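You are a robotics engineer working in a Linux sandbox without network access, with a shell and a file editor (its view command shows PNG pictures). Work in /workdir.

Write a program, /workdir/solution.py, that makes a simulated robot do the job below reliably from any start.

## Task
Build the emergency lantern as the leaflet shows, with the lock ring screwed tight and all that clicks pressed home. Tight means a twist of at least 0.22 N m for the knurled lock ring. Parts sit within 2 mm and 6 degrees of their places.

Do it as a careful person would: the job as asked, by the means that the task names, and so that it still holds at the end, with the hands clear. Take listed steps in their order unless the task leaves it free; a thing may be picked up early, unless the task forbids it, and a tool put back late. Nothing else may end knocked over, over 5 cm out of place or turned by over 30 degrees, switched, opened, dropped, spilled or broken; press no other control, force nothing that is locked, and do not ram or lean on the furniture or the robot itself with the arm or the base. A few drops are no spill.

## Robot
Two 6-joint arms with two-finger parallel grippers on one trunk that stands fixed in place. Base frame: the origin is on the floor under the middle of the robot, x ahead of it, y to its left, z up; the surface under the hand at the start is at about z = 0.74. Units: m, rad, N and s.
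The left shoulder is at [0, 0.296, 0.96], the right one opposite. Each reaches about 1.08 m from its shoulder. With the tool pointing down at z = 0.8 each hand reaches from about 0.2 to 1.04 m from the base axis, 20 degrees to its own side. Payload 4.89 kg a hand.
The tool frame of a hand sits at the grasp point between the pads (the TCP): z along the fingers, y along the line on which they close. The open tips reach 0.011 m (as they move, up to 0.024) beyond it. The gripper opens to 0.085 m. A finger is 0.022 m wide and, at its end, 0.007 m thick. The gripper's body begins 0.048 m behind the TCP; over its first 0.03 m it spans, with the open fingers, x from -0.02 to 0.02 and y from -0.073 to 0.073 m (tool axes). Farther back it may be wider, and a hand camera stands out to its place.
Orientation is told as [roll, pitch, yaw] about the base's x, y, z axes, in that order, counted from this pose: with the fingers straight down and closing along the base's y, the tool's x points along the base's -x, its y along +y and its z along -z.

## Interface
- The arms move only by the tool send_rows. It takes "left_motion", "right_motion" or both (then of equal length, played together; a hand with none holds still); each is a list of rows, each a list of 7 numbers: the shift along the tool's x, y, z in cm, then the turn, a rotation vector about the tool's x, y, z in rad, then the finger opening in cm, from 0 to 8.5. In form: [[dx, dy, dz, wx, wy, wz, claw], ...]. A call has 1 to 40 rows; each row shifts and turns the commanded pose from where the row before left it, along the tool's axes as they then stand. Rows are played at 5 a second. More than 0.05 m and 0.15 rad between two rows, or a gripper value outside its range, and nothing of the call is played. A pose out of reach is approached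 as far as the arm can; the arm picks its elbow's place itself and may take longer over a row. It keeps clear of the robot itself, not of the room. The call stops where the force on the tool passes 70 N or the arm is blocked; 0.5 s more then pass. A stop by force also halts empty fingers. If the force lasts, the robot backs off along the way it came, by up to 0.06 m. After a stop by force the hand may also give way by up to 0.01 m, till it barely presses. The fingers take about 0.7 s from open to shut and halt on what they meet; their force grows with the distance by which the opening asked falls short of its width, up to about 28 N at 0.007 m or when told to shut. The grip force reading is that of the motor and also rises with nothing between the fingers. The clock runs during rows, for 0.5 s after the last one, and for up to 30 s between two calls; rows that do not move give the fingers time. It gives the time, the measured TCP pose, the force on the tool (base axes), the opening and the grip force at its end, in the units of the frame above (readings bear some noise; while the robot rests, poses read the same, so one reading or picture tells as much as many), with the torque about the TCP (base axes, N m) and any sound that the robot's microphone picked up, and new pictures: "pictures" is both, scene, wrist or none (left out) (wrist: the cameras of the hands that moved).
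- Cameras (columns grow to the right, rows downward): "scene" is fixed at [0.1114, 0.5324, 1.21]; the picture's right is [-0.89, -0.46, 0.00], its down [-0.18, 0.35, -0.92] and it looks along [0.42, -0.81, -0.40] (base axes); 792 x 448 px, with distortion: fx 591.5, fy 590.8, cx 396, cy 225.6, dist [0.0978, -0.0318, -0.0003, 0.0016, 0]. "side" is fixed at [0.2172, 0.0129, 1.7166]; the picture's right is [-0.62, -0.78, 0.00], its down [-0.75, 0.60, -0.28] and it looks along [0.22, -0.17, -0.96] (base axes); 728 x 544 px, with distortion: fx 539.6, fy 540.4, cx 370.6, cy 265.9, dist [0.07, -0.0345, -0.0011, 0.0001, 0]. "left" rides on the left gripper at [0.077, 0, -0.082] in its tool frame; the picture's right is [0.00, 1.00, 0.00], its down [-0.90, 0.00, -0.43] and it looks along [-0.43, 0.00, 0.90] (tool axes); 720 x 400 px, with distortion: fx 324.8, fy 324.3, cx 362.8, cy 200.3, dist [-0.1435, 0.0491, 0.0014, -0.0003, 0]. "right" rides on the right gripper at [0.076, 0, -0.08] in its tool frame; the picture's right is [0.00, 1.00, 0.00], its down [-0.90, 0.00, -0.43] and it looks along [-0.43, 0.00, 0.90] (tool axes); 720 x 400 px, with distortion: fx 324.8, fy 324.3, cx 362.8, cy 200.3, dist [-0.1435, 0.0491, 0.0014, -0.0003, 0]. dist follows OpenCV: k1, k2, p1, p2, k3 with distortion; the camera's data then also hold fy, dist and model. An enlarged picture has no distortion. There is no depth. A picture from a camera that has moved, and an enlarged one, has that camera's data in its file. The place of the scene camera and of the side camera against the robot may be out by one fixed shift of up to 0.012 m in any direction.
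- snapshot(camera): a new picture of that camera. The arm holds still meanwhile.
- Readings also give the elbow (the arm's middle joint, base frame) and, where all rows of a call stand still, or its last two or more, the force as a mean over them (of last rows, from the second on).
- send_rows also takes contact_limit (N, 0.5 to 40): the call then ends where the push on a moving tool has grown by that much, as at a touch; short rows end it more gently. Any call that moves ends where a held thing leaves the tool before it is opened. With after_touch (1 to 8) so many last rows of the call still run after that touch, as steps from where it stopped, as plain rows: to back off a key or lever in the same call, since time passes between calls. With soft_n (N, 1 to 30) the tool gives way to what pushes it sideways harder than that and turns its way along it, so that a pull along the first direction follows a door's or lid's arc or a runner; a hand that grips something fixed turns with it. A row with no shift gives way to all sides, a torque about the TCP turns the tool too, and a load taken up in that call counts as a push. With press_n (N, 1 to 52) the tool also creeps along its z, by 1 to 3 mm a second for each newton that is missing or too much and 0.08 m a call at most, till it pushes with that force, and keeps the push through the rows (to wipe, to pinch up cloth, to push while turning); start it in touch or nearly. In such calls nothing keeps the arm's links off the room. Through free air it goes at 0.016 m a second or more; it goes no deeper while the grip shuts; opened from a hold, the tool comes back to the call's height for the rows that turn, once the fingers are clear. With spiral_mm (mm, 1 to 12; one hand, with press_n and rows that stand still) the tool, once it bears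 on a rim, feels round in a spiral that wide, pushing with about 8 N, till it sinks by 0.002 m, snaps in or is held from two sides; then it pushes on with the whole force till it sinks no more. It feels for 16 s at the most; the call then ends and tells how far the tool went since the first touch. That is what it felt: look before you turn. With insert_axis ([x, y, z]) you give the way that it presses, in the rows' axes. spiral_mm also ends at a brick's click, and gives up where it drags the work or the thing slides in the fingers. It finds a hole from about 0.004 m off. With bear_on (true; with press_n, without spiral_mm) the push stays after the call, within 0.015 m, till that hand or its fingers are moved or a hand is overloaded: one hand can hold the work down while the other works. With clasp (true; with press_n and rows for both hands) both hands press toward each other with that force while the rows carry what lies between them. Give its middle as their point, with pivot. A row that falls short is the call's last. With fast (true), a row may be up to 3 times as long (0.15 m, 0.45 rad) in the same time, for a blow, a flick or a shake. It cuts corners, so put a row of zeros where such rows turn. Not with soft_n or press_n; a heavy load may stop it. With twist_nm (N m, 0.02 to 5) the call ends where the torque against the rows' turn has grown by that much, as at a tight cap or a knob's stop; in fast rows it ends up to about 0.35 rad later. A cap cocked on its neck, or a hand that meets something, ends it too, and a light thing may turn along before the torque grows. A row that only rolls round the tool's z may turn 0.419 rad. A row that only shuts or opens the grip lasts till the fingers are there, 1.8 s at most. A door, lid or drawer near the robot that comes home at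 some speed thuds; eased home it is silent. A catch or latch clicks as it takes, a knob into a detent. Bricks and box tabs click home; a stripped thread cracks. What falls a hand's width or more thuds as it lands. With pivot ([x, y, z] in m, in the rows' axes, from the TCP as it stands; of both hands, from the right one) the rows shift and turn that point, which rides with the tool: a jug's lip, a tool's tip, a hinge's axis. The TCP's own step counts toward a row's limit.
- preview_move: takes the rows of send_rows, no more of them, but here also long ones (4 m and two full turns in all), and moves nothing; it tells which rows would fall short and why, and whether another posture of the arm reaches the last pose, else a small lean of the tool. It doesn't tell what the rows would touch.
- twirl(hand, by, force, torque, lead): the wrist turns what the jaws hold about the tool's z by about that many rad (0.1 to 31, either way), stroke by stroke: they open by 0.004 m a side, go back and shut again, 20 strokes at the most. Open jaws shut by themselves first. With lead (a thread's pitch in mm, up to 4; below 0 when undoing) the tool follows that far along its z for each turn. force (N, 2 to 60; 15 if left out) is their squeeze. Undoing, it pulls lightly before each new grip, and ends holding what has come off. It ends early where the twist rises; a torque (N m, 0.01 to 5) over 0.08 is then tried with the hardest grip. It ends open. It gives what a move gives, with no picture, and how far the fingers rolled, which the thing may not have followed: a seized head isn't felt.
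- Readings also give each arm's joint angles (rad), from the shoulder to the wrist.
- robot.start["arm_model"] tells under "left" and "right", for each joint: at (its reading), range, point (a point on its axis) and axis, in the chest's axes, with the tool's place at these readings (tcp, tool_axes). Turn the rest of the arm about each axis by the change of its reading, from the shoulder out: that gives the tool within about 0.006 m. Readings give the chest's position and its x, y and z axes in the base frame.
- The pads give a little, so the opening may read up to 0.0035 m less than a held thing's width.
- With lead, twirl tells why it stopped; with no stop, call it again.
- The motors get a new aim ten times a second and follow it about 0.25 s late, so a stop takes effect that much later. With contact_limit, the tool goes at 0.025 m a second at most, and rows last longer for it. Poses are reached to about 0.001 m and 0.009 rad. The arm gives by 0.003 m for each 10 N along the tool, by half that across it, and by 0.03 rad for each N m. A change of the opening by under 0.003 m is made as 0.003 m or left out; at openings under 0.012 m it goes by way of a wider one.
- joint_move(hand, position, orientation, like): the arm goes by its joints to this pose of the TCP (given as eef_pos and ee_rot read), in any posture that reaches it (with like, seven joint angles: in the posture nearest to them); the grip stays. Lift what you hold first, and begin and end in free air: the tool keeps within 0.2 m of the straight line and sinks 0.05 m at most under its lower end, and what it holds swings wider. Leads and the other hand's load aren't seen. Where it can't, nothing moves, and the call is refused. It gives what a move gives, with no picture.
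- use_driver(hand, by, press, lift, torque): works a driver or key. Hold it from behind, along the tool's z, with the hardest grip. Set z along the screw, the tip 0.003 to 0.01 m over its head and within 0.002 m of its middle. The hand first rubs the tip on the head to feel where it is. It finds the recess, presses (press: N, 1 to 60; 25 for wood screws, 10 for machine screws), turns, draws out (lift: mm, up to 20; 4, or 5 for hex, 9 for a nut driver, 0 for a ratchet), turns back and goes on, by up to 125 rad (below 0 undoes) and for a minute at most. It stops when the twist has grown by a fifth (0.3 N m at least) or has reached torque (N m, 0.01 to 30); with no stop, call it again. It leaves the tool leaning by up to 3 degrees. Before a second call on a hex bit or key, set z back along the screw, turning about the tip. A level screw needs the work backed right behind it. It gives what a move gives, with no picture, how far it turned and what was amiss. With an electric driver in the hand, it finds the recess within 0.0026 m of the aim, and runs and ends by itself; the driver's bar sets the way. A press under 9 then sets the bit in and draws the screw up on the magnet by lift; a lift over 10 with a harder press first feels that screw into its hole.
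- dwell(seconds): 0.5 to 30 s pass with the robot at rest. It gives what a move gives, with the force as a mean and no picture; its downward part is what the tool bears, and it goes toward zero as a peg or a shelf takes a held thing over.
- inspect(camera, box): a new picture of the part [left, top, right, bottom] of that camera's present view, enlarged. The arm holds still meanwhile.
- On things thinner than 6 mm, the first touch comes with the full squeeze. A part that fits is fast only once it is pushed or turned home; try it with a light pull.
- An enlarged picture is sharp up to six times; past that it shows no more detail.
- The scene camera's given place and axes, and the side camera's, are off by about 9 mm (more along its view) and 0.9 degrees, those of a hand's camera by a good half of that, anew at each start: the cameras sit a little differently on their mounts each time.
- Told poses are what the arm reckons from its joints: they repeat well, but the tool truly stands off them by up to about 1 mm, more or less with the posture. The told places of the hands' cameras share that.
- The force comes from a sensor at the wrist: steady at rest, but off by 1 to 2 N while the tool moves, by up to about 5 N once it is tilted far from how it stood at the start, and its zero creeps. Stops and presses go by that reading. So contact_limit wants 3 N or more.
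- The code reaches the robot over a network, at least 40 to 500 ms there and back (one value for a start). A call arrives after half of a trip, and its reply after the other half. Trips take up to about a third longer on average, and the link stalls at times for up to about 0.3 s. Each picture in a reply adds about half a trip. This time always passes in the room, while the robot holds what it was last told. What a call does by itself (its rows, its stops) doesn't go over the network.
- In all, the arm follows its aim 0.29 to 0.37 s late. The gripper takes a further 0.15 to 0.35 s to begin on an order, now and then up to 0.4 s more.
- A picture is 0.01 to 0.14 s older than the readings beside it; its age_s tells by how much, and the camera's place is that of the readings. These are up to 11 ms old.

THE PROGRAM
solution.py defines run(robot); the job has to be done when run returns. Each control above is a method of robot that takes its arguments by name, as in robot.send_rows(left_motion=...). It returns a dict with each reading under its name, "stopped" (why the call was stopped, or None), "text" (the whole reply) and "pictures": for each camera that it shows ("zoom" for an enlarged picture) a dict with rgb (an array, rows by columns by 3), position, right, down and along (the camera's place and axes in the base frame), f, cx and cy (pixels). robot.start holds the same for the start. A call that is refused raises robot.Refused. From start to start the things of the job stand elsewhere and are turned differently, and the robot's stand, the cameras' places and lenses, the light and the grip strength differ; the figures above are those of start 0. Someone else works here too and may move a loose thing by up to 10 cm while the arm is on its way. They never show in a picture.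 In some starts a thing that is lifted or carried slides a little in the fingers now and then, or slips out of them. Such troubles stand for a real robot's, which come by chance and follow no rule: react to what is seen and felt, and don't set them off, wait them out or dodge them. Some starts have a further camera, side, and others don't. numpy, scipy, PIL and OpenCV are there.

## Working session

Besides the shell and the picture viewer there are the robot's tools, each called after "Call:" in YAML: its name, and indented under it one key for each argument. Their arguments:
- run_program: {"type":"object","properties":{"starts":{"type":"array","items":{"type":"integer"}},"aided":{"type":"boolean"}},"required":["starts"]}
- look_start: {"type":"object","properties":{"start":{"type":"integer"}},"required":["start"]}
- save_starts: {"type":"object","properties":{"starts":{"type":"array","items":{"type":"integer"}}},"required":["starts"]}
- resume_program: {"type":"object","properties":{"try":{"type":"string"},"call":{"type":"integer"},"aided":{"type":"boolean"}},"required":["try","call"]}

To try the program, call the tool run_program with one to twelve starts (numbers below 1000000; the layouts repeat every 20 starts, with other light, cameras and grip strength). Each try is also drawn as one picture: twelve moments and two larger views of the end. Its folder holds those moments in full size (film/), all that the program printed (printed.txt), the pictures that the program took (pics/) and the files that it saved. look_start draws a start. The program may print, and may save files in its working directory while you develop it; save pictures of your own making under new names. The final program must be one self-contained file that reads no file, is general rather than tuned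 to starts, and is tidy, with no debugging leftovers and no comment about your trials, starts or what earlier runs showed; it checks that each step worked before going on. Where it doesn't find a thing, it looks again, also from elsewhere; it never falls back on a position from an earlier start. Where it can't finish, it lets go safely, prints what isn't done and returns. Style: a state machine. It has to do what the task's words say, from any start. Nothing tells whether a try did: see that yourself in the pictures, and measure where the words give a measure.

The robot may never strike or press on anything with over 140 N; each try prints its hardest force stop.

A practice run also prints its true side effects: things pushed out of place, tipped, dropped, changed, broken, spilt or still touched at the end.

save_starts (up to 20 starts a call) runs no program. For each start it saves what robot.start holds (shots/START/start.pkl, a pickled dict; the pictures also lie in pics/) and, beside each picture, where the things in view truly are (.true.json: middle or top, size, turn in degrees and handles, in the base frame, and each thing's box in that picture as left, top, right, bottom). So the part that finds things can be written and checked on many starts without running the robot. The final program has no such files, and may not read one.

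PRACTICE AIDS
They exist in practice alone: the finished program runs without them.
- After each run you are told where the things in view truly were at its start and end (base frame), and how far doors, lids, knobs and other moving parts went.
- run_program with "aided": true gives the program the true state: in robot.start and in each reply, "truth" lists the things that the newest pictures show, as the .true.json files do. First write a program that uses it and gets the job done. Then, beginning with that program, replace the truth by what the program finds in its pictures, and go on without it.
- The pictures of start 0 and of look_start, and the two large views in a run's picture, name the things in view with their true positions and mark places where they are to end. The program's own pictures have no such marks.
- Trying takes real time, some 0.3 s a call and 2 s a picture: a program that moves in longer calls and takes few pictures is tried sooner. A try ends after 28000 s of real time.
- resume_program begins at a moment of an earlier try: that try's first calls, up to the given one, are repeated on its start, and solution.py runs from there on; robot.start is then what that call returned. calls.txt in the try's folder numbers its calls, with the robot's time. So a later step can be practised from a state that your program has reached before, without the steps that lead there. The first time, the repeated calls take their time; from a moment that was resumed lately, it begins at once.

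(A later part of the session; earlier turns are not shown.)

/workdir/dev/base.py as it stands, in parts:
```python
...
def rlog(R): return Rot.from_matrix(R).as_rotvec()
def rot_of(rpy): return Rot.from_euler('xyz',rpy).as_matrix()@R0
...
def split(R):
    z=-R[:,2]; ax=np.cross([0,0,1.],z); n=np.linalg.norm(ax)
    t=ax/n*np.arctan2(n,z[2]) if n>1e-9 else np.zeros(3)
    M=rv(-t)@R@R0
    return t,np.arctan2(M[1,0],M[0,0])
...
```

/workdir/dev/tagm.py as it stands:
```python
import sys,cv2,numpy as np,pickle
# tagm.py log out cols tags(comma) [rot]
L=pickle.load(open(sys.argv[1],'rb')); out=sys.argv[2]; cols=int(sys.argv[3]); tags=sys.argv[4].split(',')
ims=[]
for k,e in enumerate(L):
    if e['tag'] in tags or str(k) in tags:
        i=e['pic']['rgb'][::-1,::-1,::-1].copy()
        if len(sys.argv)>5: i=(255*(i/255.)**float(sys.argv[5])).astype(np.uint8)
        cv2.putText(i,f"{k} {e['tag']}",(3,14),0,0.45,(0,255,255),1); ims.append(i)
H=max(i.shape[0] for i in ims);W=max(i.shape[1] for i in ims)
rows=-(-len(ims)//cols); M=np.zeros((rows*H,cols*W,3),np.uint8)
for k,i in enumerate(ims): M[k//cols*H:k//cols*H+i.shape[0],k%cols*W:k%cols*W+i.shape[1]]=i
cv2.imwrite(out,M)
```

View /tmp/a.png

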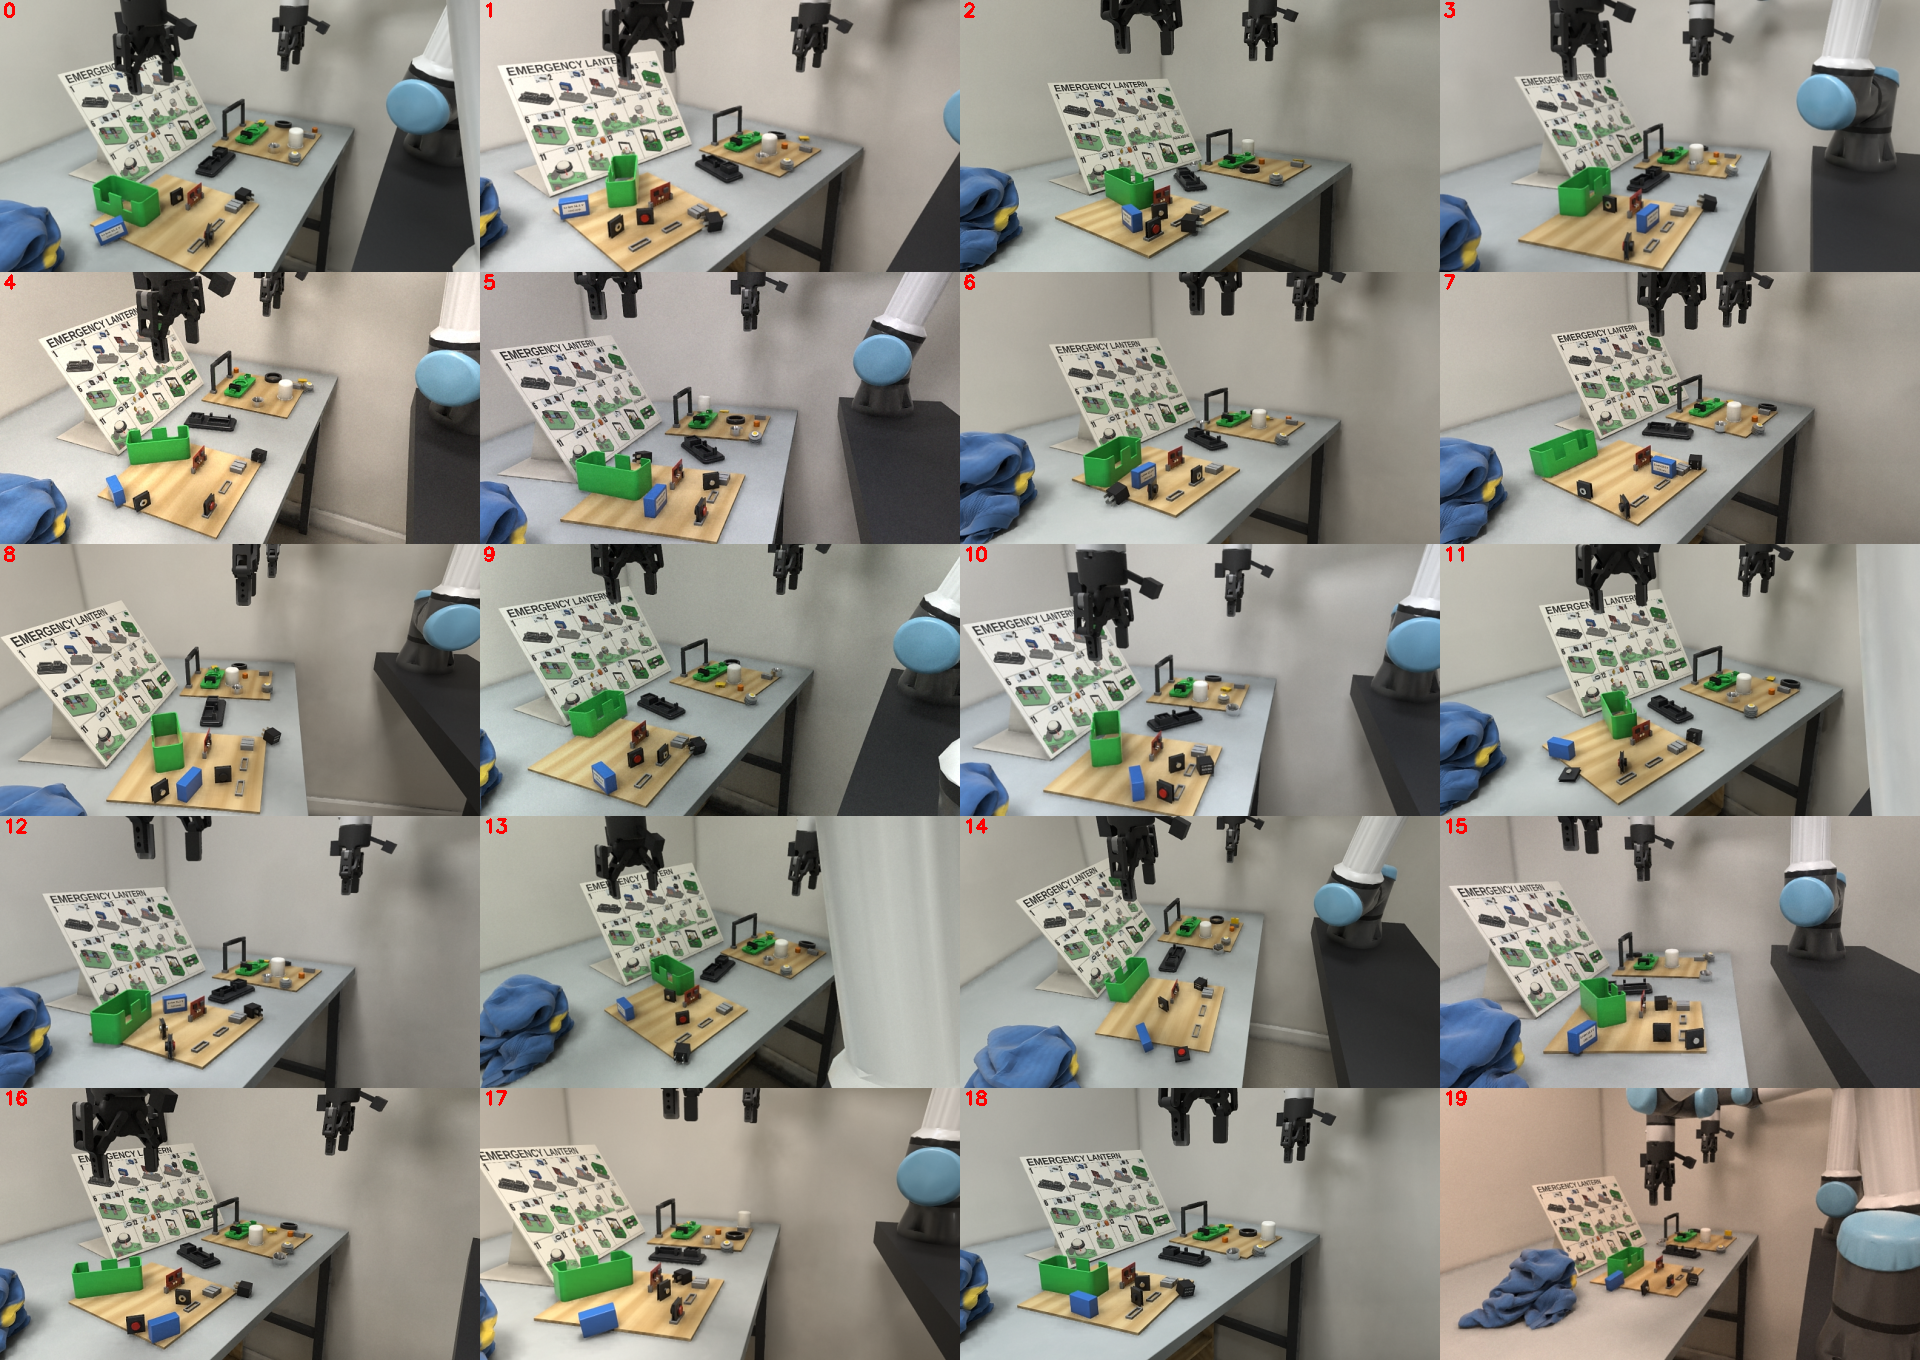

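View /tmp/b.png

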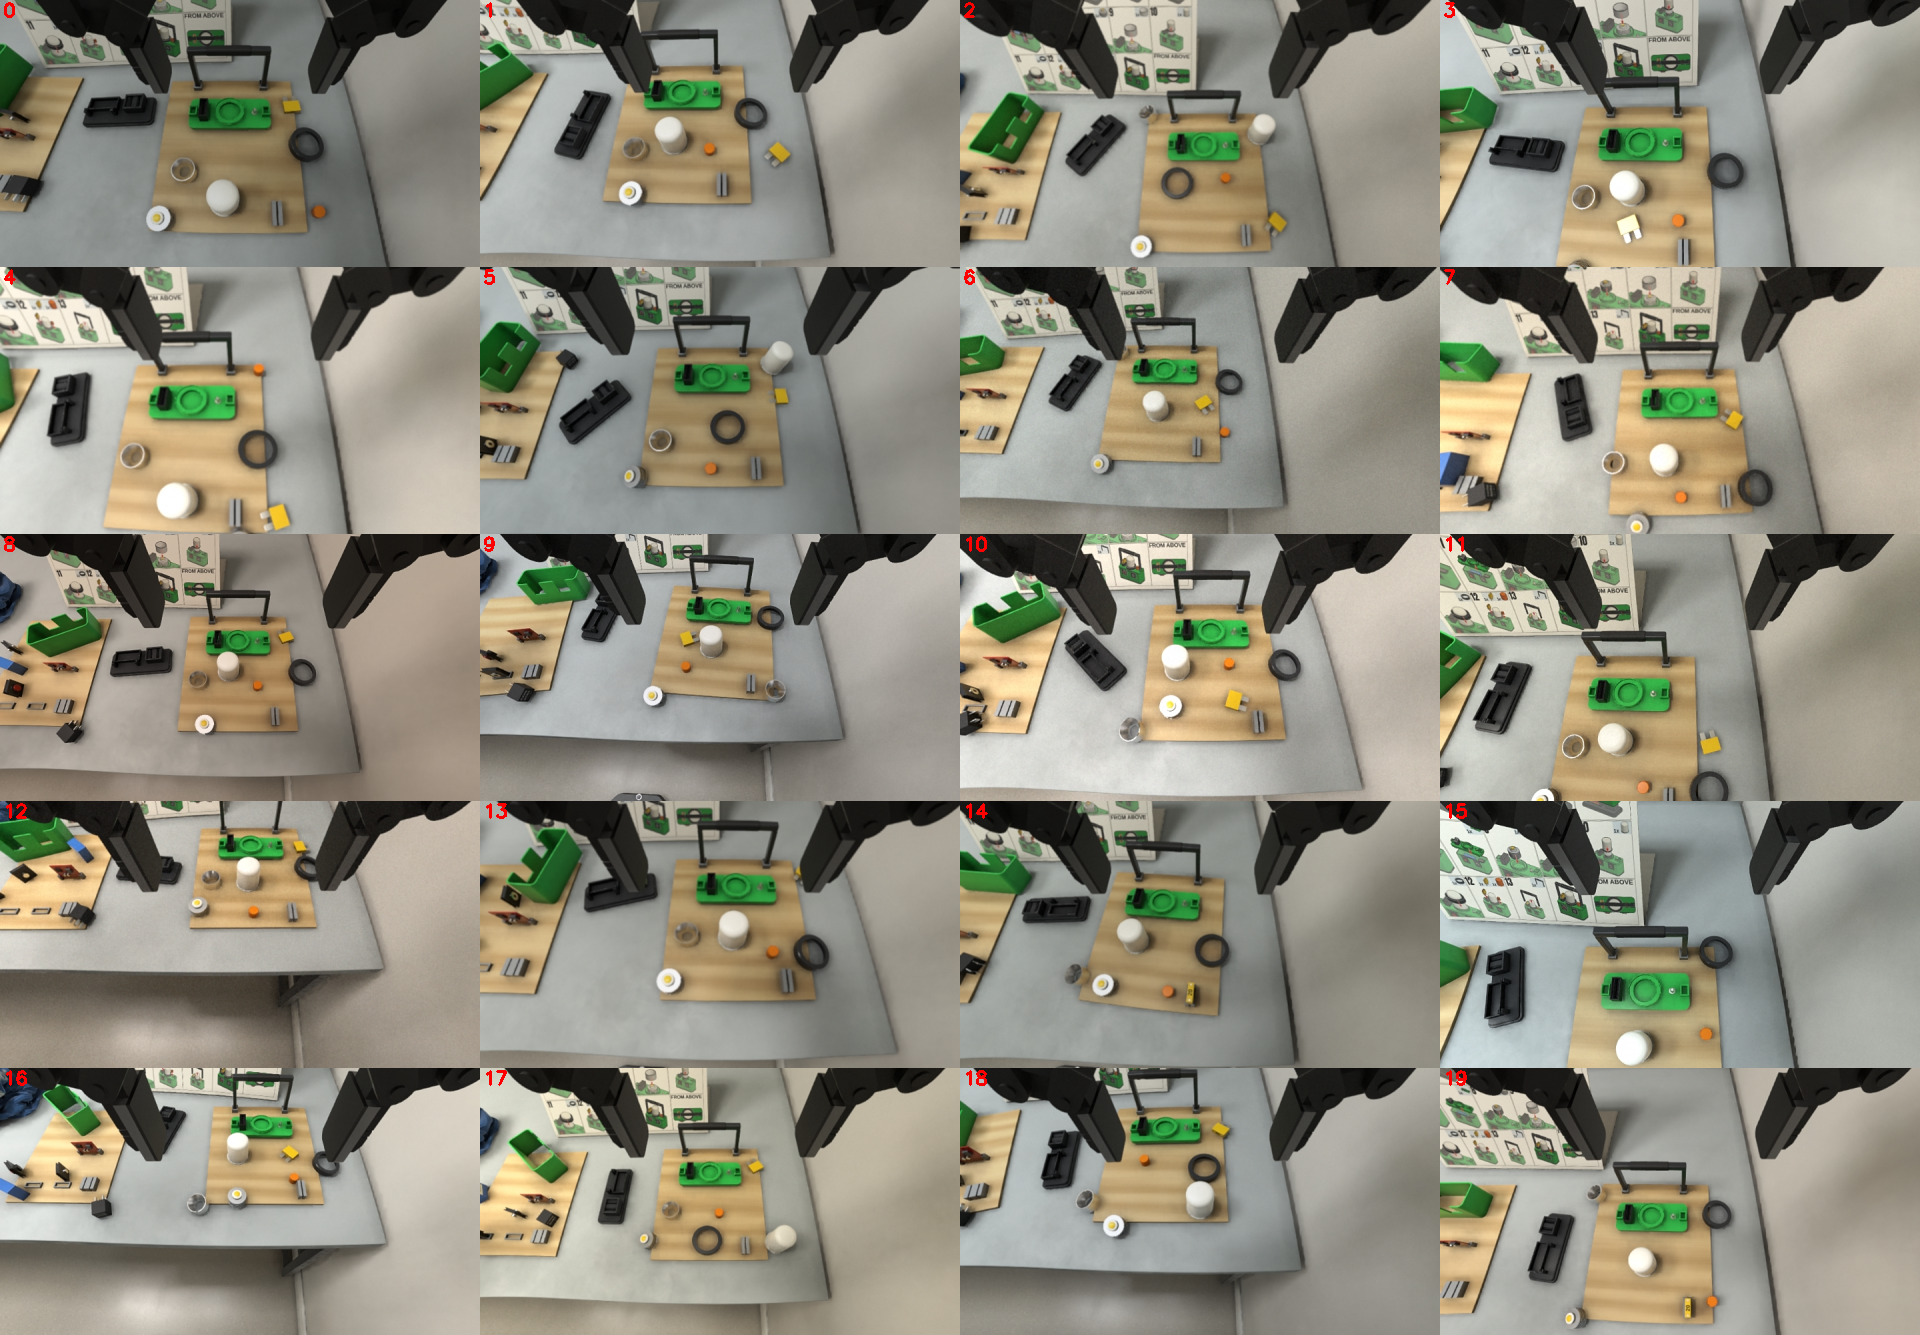

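```bash
cd /workdir
python3 - <<'E'
import pickle,numpy as np,sys
sys.path.insert(0,'dev')
from base import *
L=pickle.load(open('runs/004_start0/log.pkl','rb'))
for h in('left','right'):
    A=[]
    for e in L:
        if e['h']!=h or e['tag']!='full': continue
        p,R=e['pose']; c=e['pic']; C=np.stack([c['right'],c['down'],c['along']],1)
        A.append([*(R.T@(c['position']-p)*1000),*(rlog(R.T@C)*1000),c['age_s']*1000])
    A=np.array(A); print(h,A.mean(0).round(2),A.std(0).round(2))
for k in (4,5,6,7,8): print({a:b for a,b in L[k]['pic'].items() if a!='rgb'},L[k]['pic']['rgb'].shape)
for h in('left','right'):
  for s in range(0,20,3):
    d=pickle.load(open(f'shots/{s}/start.pkl','rb')); c=d['pictures'][h];R=rot_of(d[h+'_ee_rot']);p=np.array(d[h+'_eef_pos']);C=np.stack([c['right'],c['down'],c['along']],1)
    print(h,s,(R.T@(c['position']-p)*1000).round(1),(rlog(R.T@C)*1000).round(1),c['f'],c['fy'],c['cx'],c['cy'],c['dist'])
E
```

```text
left [ 7.68100e+01 -1.00000e-02 -8.15700e+01 -3.48620e+02 -3.48820e+02
  1.54286e+03  3.06300e+01] [0.33 0.34 0.18 1.86 1.7  0.87 8.33]
right [ 7.5950e+01  2.0000e-02 -7.8750e+01 -3.4882e+02 -3.4855e+02  1.5428e+03
  3.4820e+01] [0.74 0.69 0.18 1.66 1.3  0.87 9.88]
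{'position': array([ 0.4453, -0.2025,  0.9364]), 'right': array([3.e-04, 1.e+00, 8.e-03]), 'down': array([ 0.9029, -0.0037,  0.4299]), 'along': array([ 0.4299,  0.0071, -0.9029]), 'f': 324.8, 'cx': 362.8, 'cy': 200.3, 'fy': 324.3, 'dist': array([-0.1435,  0.0491,  0.0014, -0.0003,  0.    ]), 'model': 'radial', 'age_s': 0.026} (400, 720, 3)
{'position': array([ 0.4455, -0.2019,  0.9362]), 'right': array([0.    , 1.    , 0.0039]), 'down': array([ 0.9025, -0.0017,  0.4308]), 'along': array([ 0.4308,  0.0035, -0.9024]), 'f': 882.7, 'cx': 359.2, 'cy': 53.9, 'age_s': 0.015} (399, 720, 3)
{'position': array([ 0.4007, -0.0166,  0.9296]), 'right': array([ 0.001 ,  1.    , -0.0061]), 'down': array([0.9008, 0.0019, 0.4343]), 'along': array([ 0.4343, -0.006 , -0.9008]), 'f': 324.8, 'cx': 362.8, 'cy': 200.3, 'fy': 324.3, 'dist': array([-0.1435,  0.0491,  0.0014, -0.0003,  0.    ]), 'model': 'radial', 'age_s': 0.039} (400, 720, 3)
{'position': array([ 0.4008, -0.0168,  0.9298]), 'right': array([ 0.0012,  1.    , -0.003 ]), 'down': array([9.012e-01, 2.000e-04, 4.332e-01]), 'along': array([ 0.4332, -0.0031, -0.9012]), 'f': 1374.8, 'cx': 358.9, 'cy': -15.6, 'age_s': 0.017} (399, 720, 3)
{'position': array([ 0.4008, -0.0169,  0.9298]), 'right': array([ 0.0012,  1.    , -0.0027]), 'down': array([9.012e-01, 1.000e-04, 4.333e-01]), 'along': array([ 0.4333, -0.0028, -0.9012]), 'f': 1864.5, 'cx': 227.6, 'cy': -345.1, 'age_s': 0.029} (399, 720, 3)
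left 0 [ 76.7  -0.2 -81.8] [-351.  -349.7 1544.1] 324.8 324.3 362.8 200.3 [-0.1435  0.0491  0.0014 -0.0003  0.    ]
left 3 [ 76.4   0.3 -81.6] [-348.8 -348.6 1542.3] 324.8 324.3 362.8 200.3 [-0.1435  0.0491  0.0014 -0.0003  0.    ]
left 6 [ 76.7  -0.6 -81.5] [-349.  -348.9 1542.4] 324.8 324.3 362.8 200.3 [-0.1435  0.0491  0.0014 -0.0003  0.    ]
left 9 [ 76.6  -0.2 -81.6] [-348.5 -348.6 1543.9] 324.8 324.3 362.8 200.3 [-0.1435  0.0491  0.0014 -0.0003  0.    ]
left 12 [ 76.5  -0.5 -81.5] [-349.2 -349.1 1541. ] 324.8 324.3 362.8 200.3 [-0.1435  0.0491  0.0014 -0.0003  0.    ]
left 15 [ 76.8   0.4 -81.4] [-348.5 -350.5 1543.5] 324.8 324.3 362.8 200.3 [-0.1435  0.0491  0.0014 -0.0003  0.    ]
left 18 [ 76.7  -0.2 -81.4] [-348.4 -348.3 1542.2] 324.8 324.3 362.8 200.3 [-0.1435  0.0491  0.0014 -0.0003  0.    ]
right 0 [ 76.5   0.4 -78.6] [-351.4 -349.  1542.7] 324.8 324.3 362.8 200.3 [-0.1435  0.0491  0.0014 -0.0003  0.    ]
right 3 [ 77.5  -0.5 -80.9] [-349.4 -349.1 1540.8] 324.8 324.3 362.8 200.3 [-0.1435  0.0491  0.0014 -0.0003  0.    ]
right 6 [ 77.5   0.8 -80.7] [-350.1 -348.7 1543.3] 324.8 324.3 362.8 200.3 [-0.1435  0.0491  0.0014 -0.0003  0.    ]
right 9 [ 77.8  -0.5 -80.6] [-347.8 -348.5 1543.9] 324.8 324.3 362.8 200.3 [-0.1435  0.0491  0.0014 -0.0003  0.    ]
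right 12 [ 77.5   0.6 -80.2] [-349.3 -348.6 1540. ] 324.8 324.3 362.8 200.3 [-0.1435  0.0491  0.0014 -0.0003  0.    ]
right 15 [ 76.4  -0.8 -80.4] [-348.9 -351.7 1544.8] 324.8 324.3 362.8 200.3 [-0.1435  0.0491  0.0014 -0.0003  0.    ]
right 18 [ 76.9   1.2 -80.1] [-348.1 -347.8 1542.6] 324.8 324.3 362.8 200.3 [-0.1435  0.0491  0.0014 -0.0003  0.    ]
```

```bash
cd /workdir; python3 - <<'E'
import pickle,numpy as np,sys
sys.path.insert(0,'dev')
from base import *
np.set_printoptions(suppress=True,linewidth=200)
L=pickle.load(open('runs/004_start0/log.pkl','rb'))
for h in('left','right'):
    for e in L:
        if e['h']!=h or e['tag']!='full': continue
        p,R=e['pose']; c=e['pic']; C=np.stack([c['right'],c['down'],c['along']],1)
        Ct=np.array([[0,-np.cos(.4467),-np.sin(.4467)],[1,0,0],[0,-np.sin(.4467),np.cos(.4467)]])
        Rc=C@Ct.T
        print(h,round(split(R)[1],2),p,(Rc.T@(c['position']-p)*1000).round(1),(rlog(R.T@Rc)*1000).round(1),e['q'])
E
```

```text
left -0.0 [ 0.5217 -0.2017  0.8546] [ 76.6  -0.2 -81.6] [-1.   0.3  0.3] [0.759, 0.803, 0.0, 1.183, 1.979, 1.574, 0.759]
left -0.0 [ 0.4776 -0.0168  0.8485] [ 76.7  -0.4 -81.3] [-0.8  1.5  0.9] [0.583, 0.456, 0.0, 1.812, 2.274, 1.566, 0.583]
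left 0.0 [ 0.3896 -0.0757  0.8333] [ 76.8  -0.2 -81.6] [-1.7  0.1  0.5] [0.756, 0.464, 0.0, 1.848, 2.313, 1.567, 0.756]
left 0.0 [0.391  0.0756 0.837 ] [ 76.7  -0.4 -81.5] [-0.4 -0.2  1.3] [0.52, 0.236, 0.0, 2.183, 2.421, 1.571, 0.52]
left -0.0 [0.564  0.0699 0.8988] [ 76.5  -0.4 -81.6] [-1.7  0.6 -0.2] [0.387, 0.407, 0.0, 1.726, 2.129, 1.573, 0.387]
left 1.57 [ 0.57   -0.2487  0.8549] [ 77.3  -0.4 -81.5] [2.2 1.3 0. ] [0.759, 0.974, 0.0, 0.859, 1.833, 1.569, 2.33]
left 1.57 [ 0.5124 -0.0525  0.8495] [ 77.   -0.3 -81.5] [2.  1.8 0.1] [0.599, 0.55, 0.0, 1.651, 2.204, 1.566, 2.168]
left 1.57 [ 0.4207 -0.1065  0.8318] [ 77.1  -0.1 -81.6] [ 2.4  1.6 -0.1] [0.759, 0.546, 0.0, 1.712, 2.26, 1.571, 2.328]
left 1.57 [0.4199 0.0458 0.8378] [ 77.3  -0.7 -81.1] [ 0.9  0.1 -0.2] [0.541, 0.314, 0.0, 2.07, 2.386, 1.566, 2.11]
left 1.58 [0.6292 0.0065 0.8988] [ 77.5  -0.3 -81.5] [1.3 0.2 0.3] [0.438, 0.597, 0.0, 1.422, 2.014, 1.576, 2.014]
left -1.57 [ 0.5703 -0.154   0.8541] [ 76.7   0.2 -81.3] [-1.8  3.9  1.1] [0.668, 0.785, 0.0, 1.22, 2.004, 1.567, -0.902]
left -1.57 [0.513  0.0195 0.8508] [ 76.6   0.2 -81.5] [-1.2  2.1  1.3] [0.499, 0.454, 0.0, 1.806, 2.262, 1.566, -1.068]
left -1.58 [ 0.4201 -0.0462  0.8317] [ 77.    0.2 -81.2] [-1.9  3.  -0.1] [0.688, 0.459, 0.0, 1.861, 2.316, 1.581, -0.888]
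left -1.57 [0.4198 0.1065 0.8369] [ 76.6   0.4 -81.3] [-2.1  3.4  0.6] [0.429, 0.236, 0.0, 2.185, 2.421, 1.564, -1.138]
left -1.57 [0.6282 0.1348 0.8994] [ 76.8   0.6 -81.4] [-2.5  3.4  1.1] [0.253, 0.452, 0.0, 1.656, 2.105, 1.571, -1.314]
left -3.1 [ 0.549  -0.0159  0.851 ] [ 77.2  -0.1 -81.2] [ 2.6  3.7 -0.8] [0.522, 0.553, 0.0, 1.639, 2.189, 1.573, -2.578]
left -3.1 [ 0.4497 -0.0745  0.8324] [ 77.2   0.5 -81.7] [0.9 3.9 0.8] [0.689, 0.531, 0.0, 1.737, 2.265, 1.574, -2.409]
left -3.1 [0.4508 0.0771 0.8355] [ 77.5   0.3 -81.2] [1.8 3.2 0. ] [0.457, 0.319, 0.0, 2.072, 2.396, 1.564, -2.642]
left -3.1 [0.6924 0.073  0.8994] [ 77.6   0.2 -81.2] [ 1.9  5.1 -0.3] [0.316, 0.635, 0.0, 1.358, 1.99, 1.571, -2.784]
right 0.0 [ 0.5322 -0.2012  0.8598] [ 76.6   0.8 -78.9] [-1.7  0.5 -0.2] [0.175, 0.278, 0.0, 2.04, 2.314, 1.574, 0.175]
right 0.0 [ 0.3487 -0.311   0.8645] [ 76.7   0.6 -78.9] [-0.7  0.3 -0.1] [-0.093, -0.271, 0.0, 2.58, 2.313, 1.564, -0.094]
right 0.0 [ 0.4968 -0.4076  0.9092] [ 76.6   0.4 -78.7] [-0.7  0.8  0.7] [-0.284, 0.003, 0.0, 2.204, 2.206, 1.571, -0.286]
right 1.57 [ 0.571  -0.2392  0.8602] [ 75.3   0.9 -78.8] [1.9 1.1 0.1] [0.093, 0.319, 0.0, 1.979, 2.293, 1.574, -1.475]
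right 1.56 [ 0.3867 -0.3492  0.8633] [ 75.6   0.9 -78.7] [ 1.6  1.  -0.7] [-0.204, -0.182, 0.0, 2.524, 2.347, 1.564, -1.77]
right 3.0 [ 0.6073 -0.2063  0.8609] [ 75.5  -0.4 -78.2] [ 0.6  3.5 -0.3] [0.14, 0.407, 0.0, 1.847, 2.25, 1.566, -2.861]
right 3.0 [ 0.43   -0.3117  0.8647] [ 75.3  -0.4 -78.6] [ 1.2  4.6 -0.3] [-0.065, -0.035, 0.0, 2.395, 2.365, 1.58, -3.063]
right 2.99 [ 0.4405 -0.3154  0.8664] [ 75.2  -0.7 -78.5] [0.2 4.1 0.8] [-0.07, -0.014, 0.0, 2.367, 2.353, 1.581, -3.06]
right -1.57 [ 0.5695 -0.1625  0.8622] [ 76.9  -0.6 -78.3] [-2.  2.  1.] [0.23, 0.372, 0.0, 1.895, 2.269, 1.571, 1.801]
right -1.57 [ 0.3866 -0.2727  0.8647] [ 76.9  -0.6 -78.5] [-1.5  2.8 -0.2] [0.038, -0.11, 0.0, 2.463, 2.358, 1.567, 1.607]
right -1.57 [ 0.5613 -0.3492  0.9002] [ 76.7  -0.8 -78.4] [-1.4  2.4  1.6] [-0.127, 0.182, 0.0, 2.03, 2.199, 1.573, 1.442]
```

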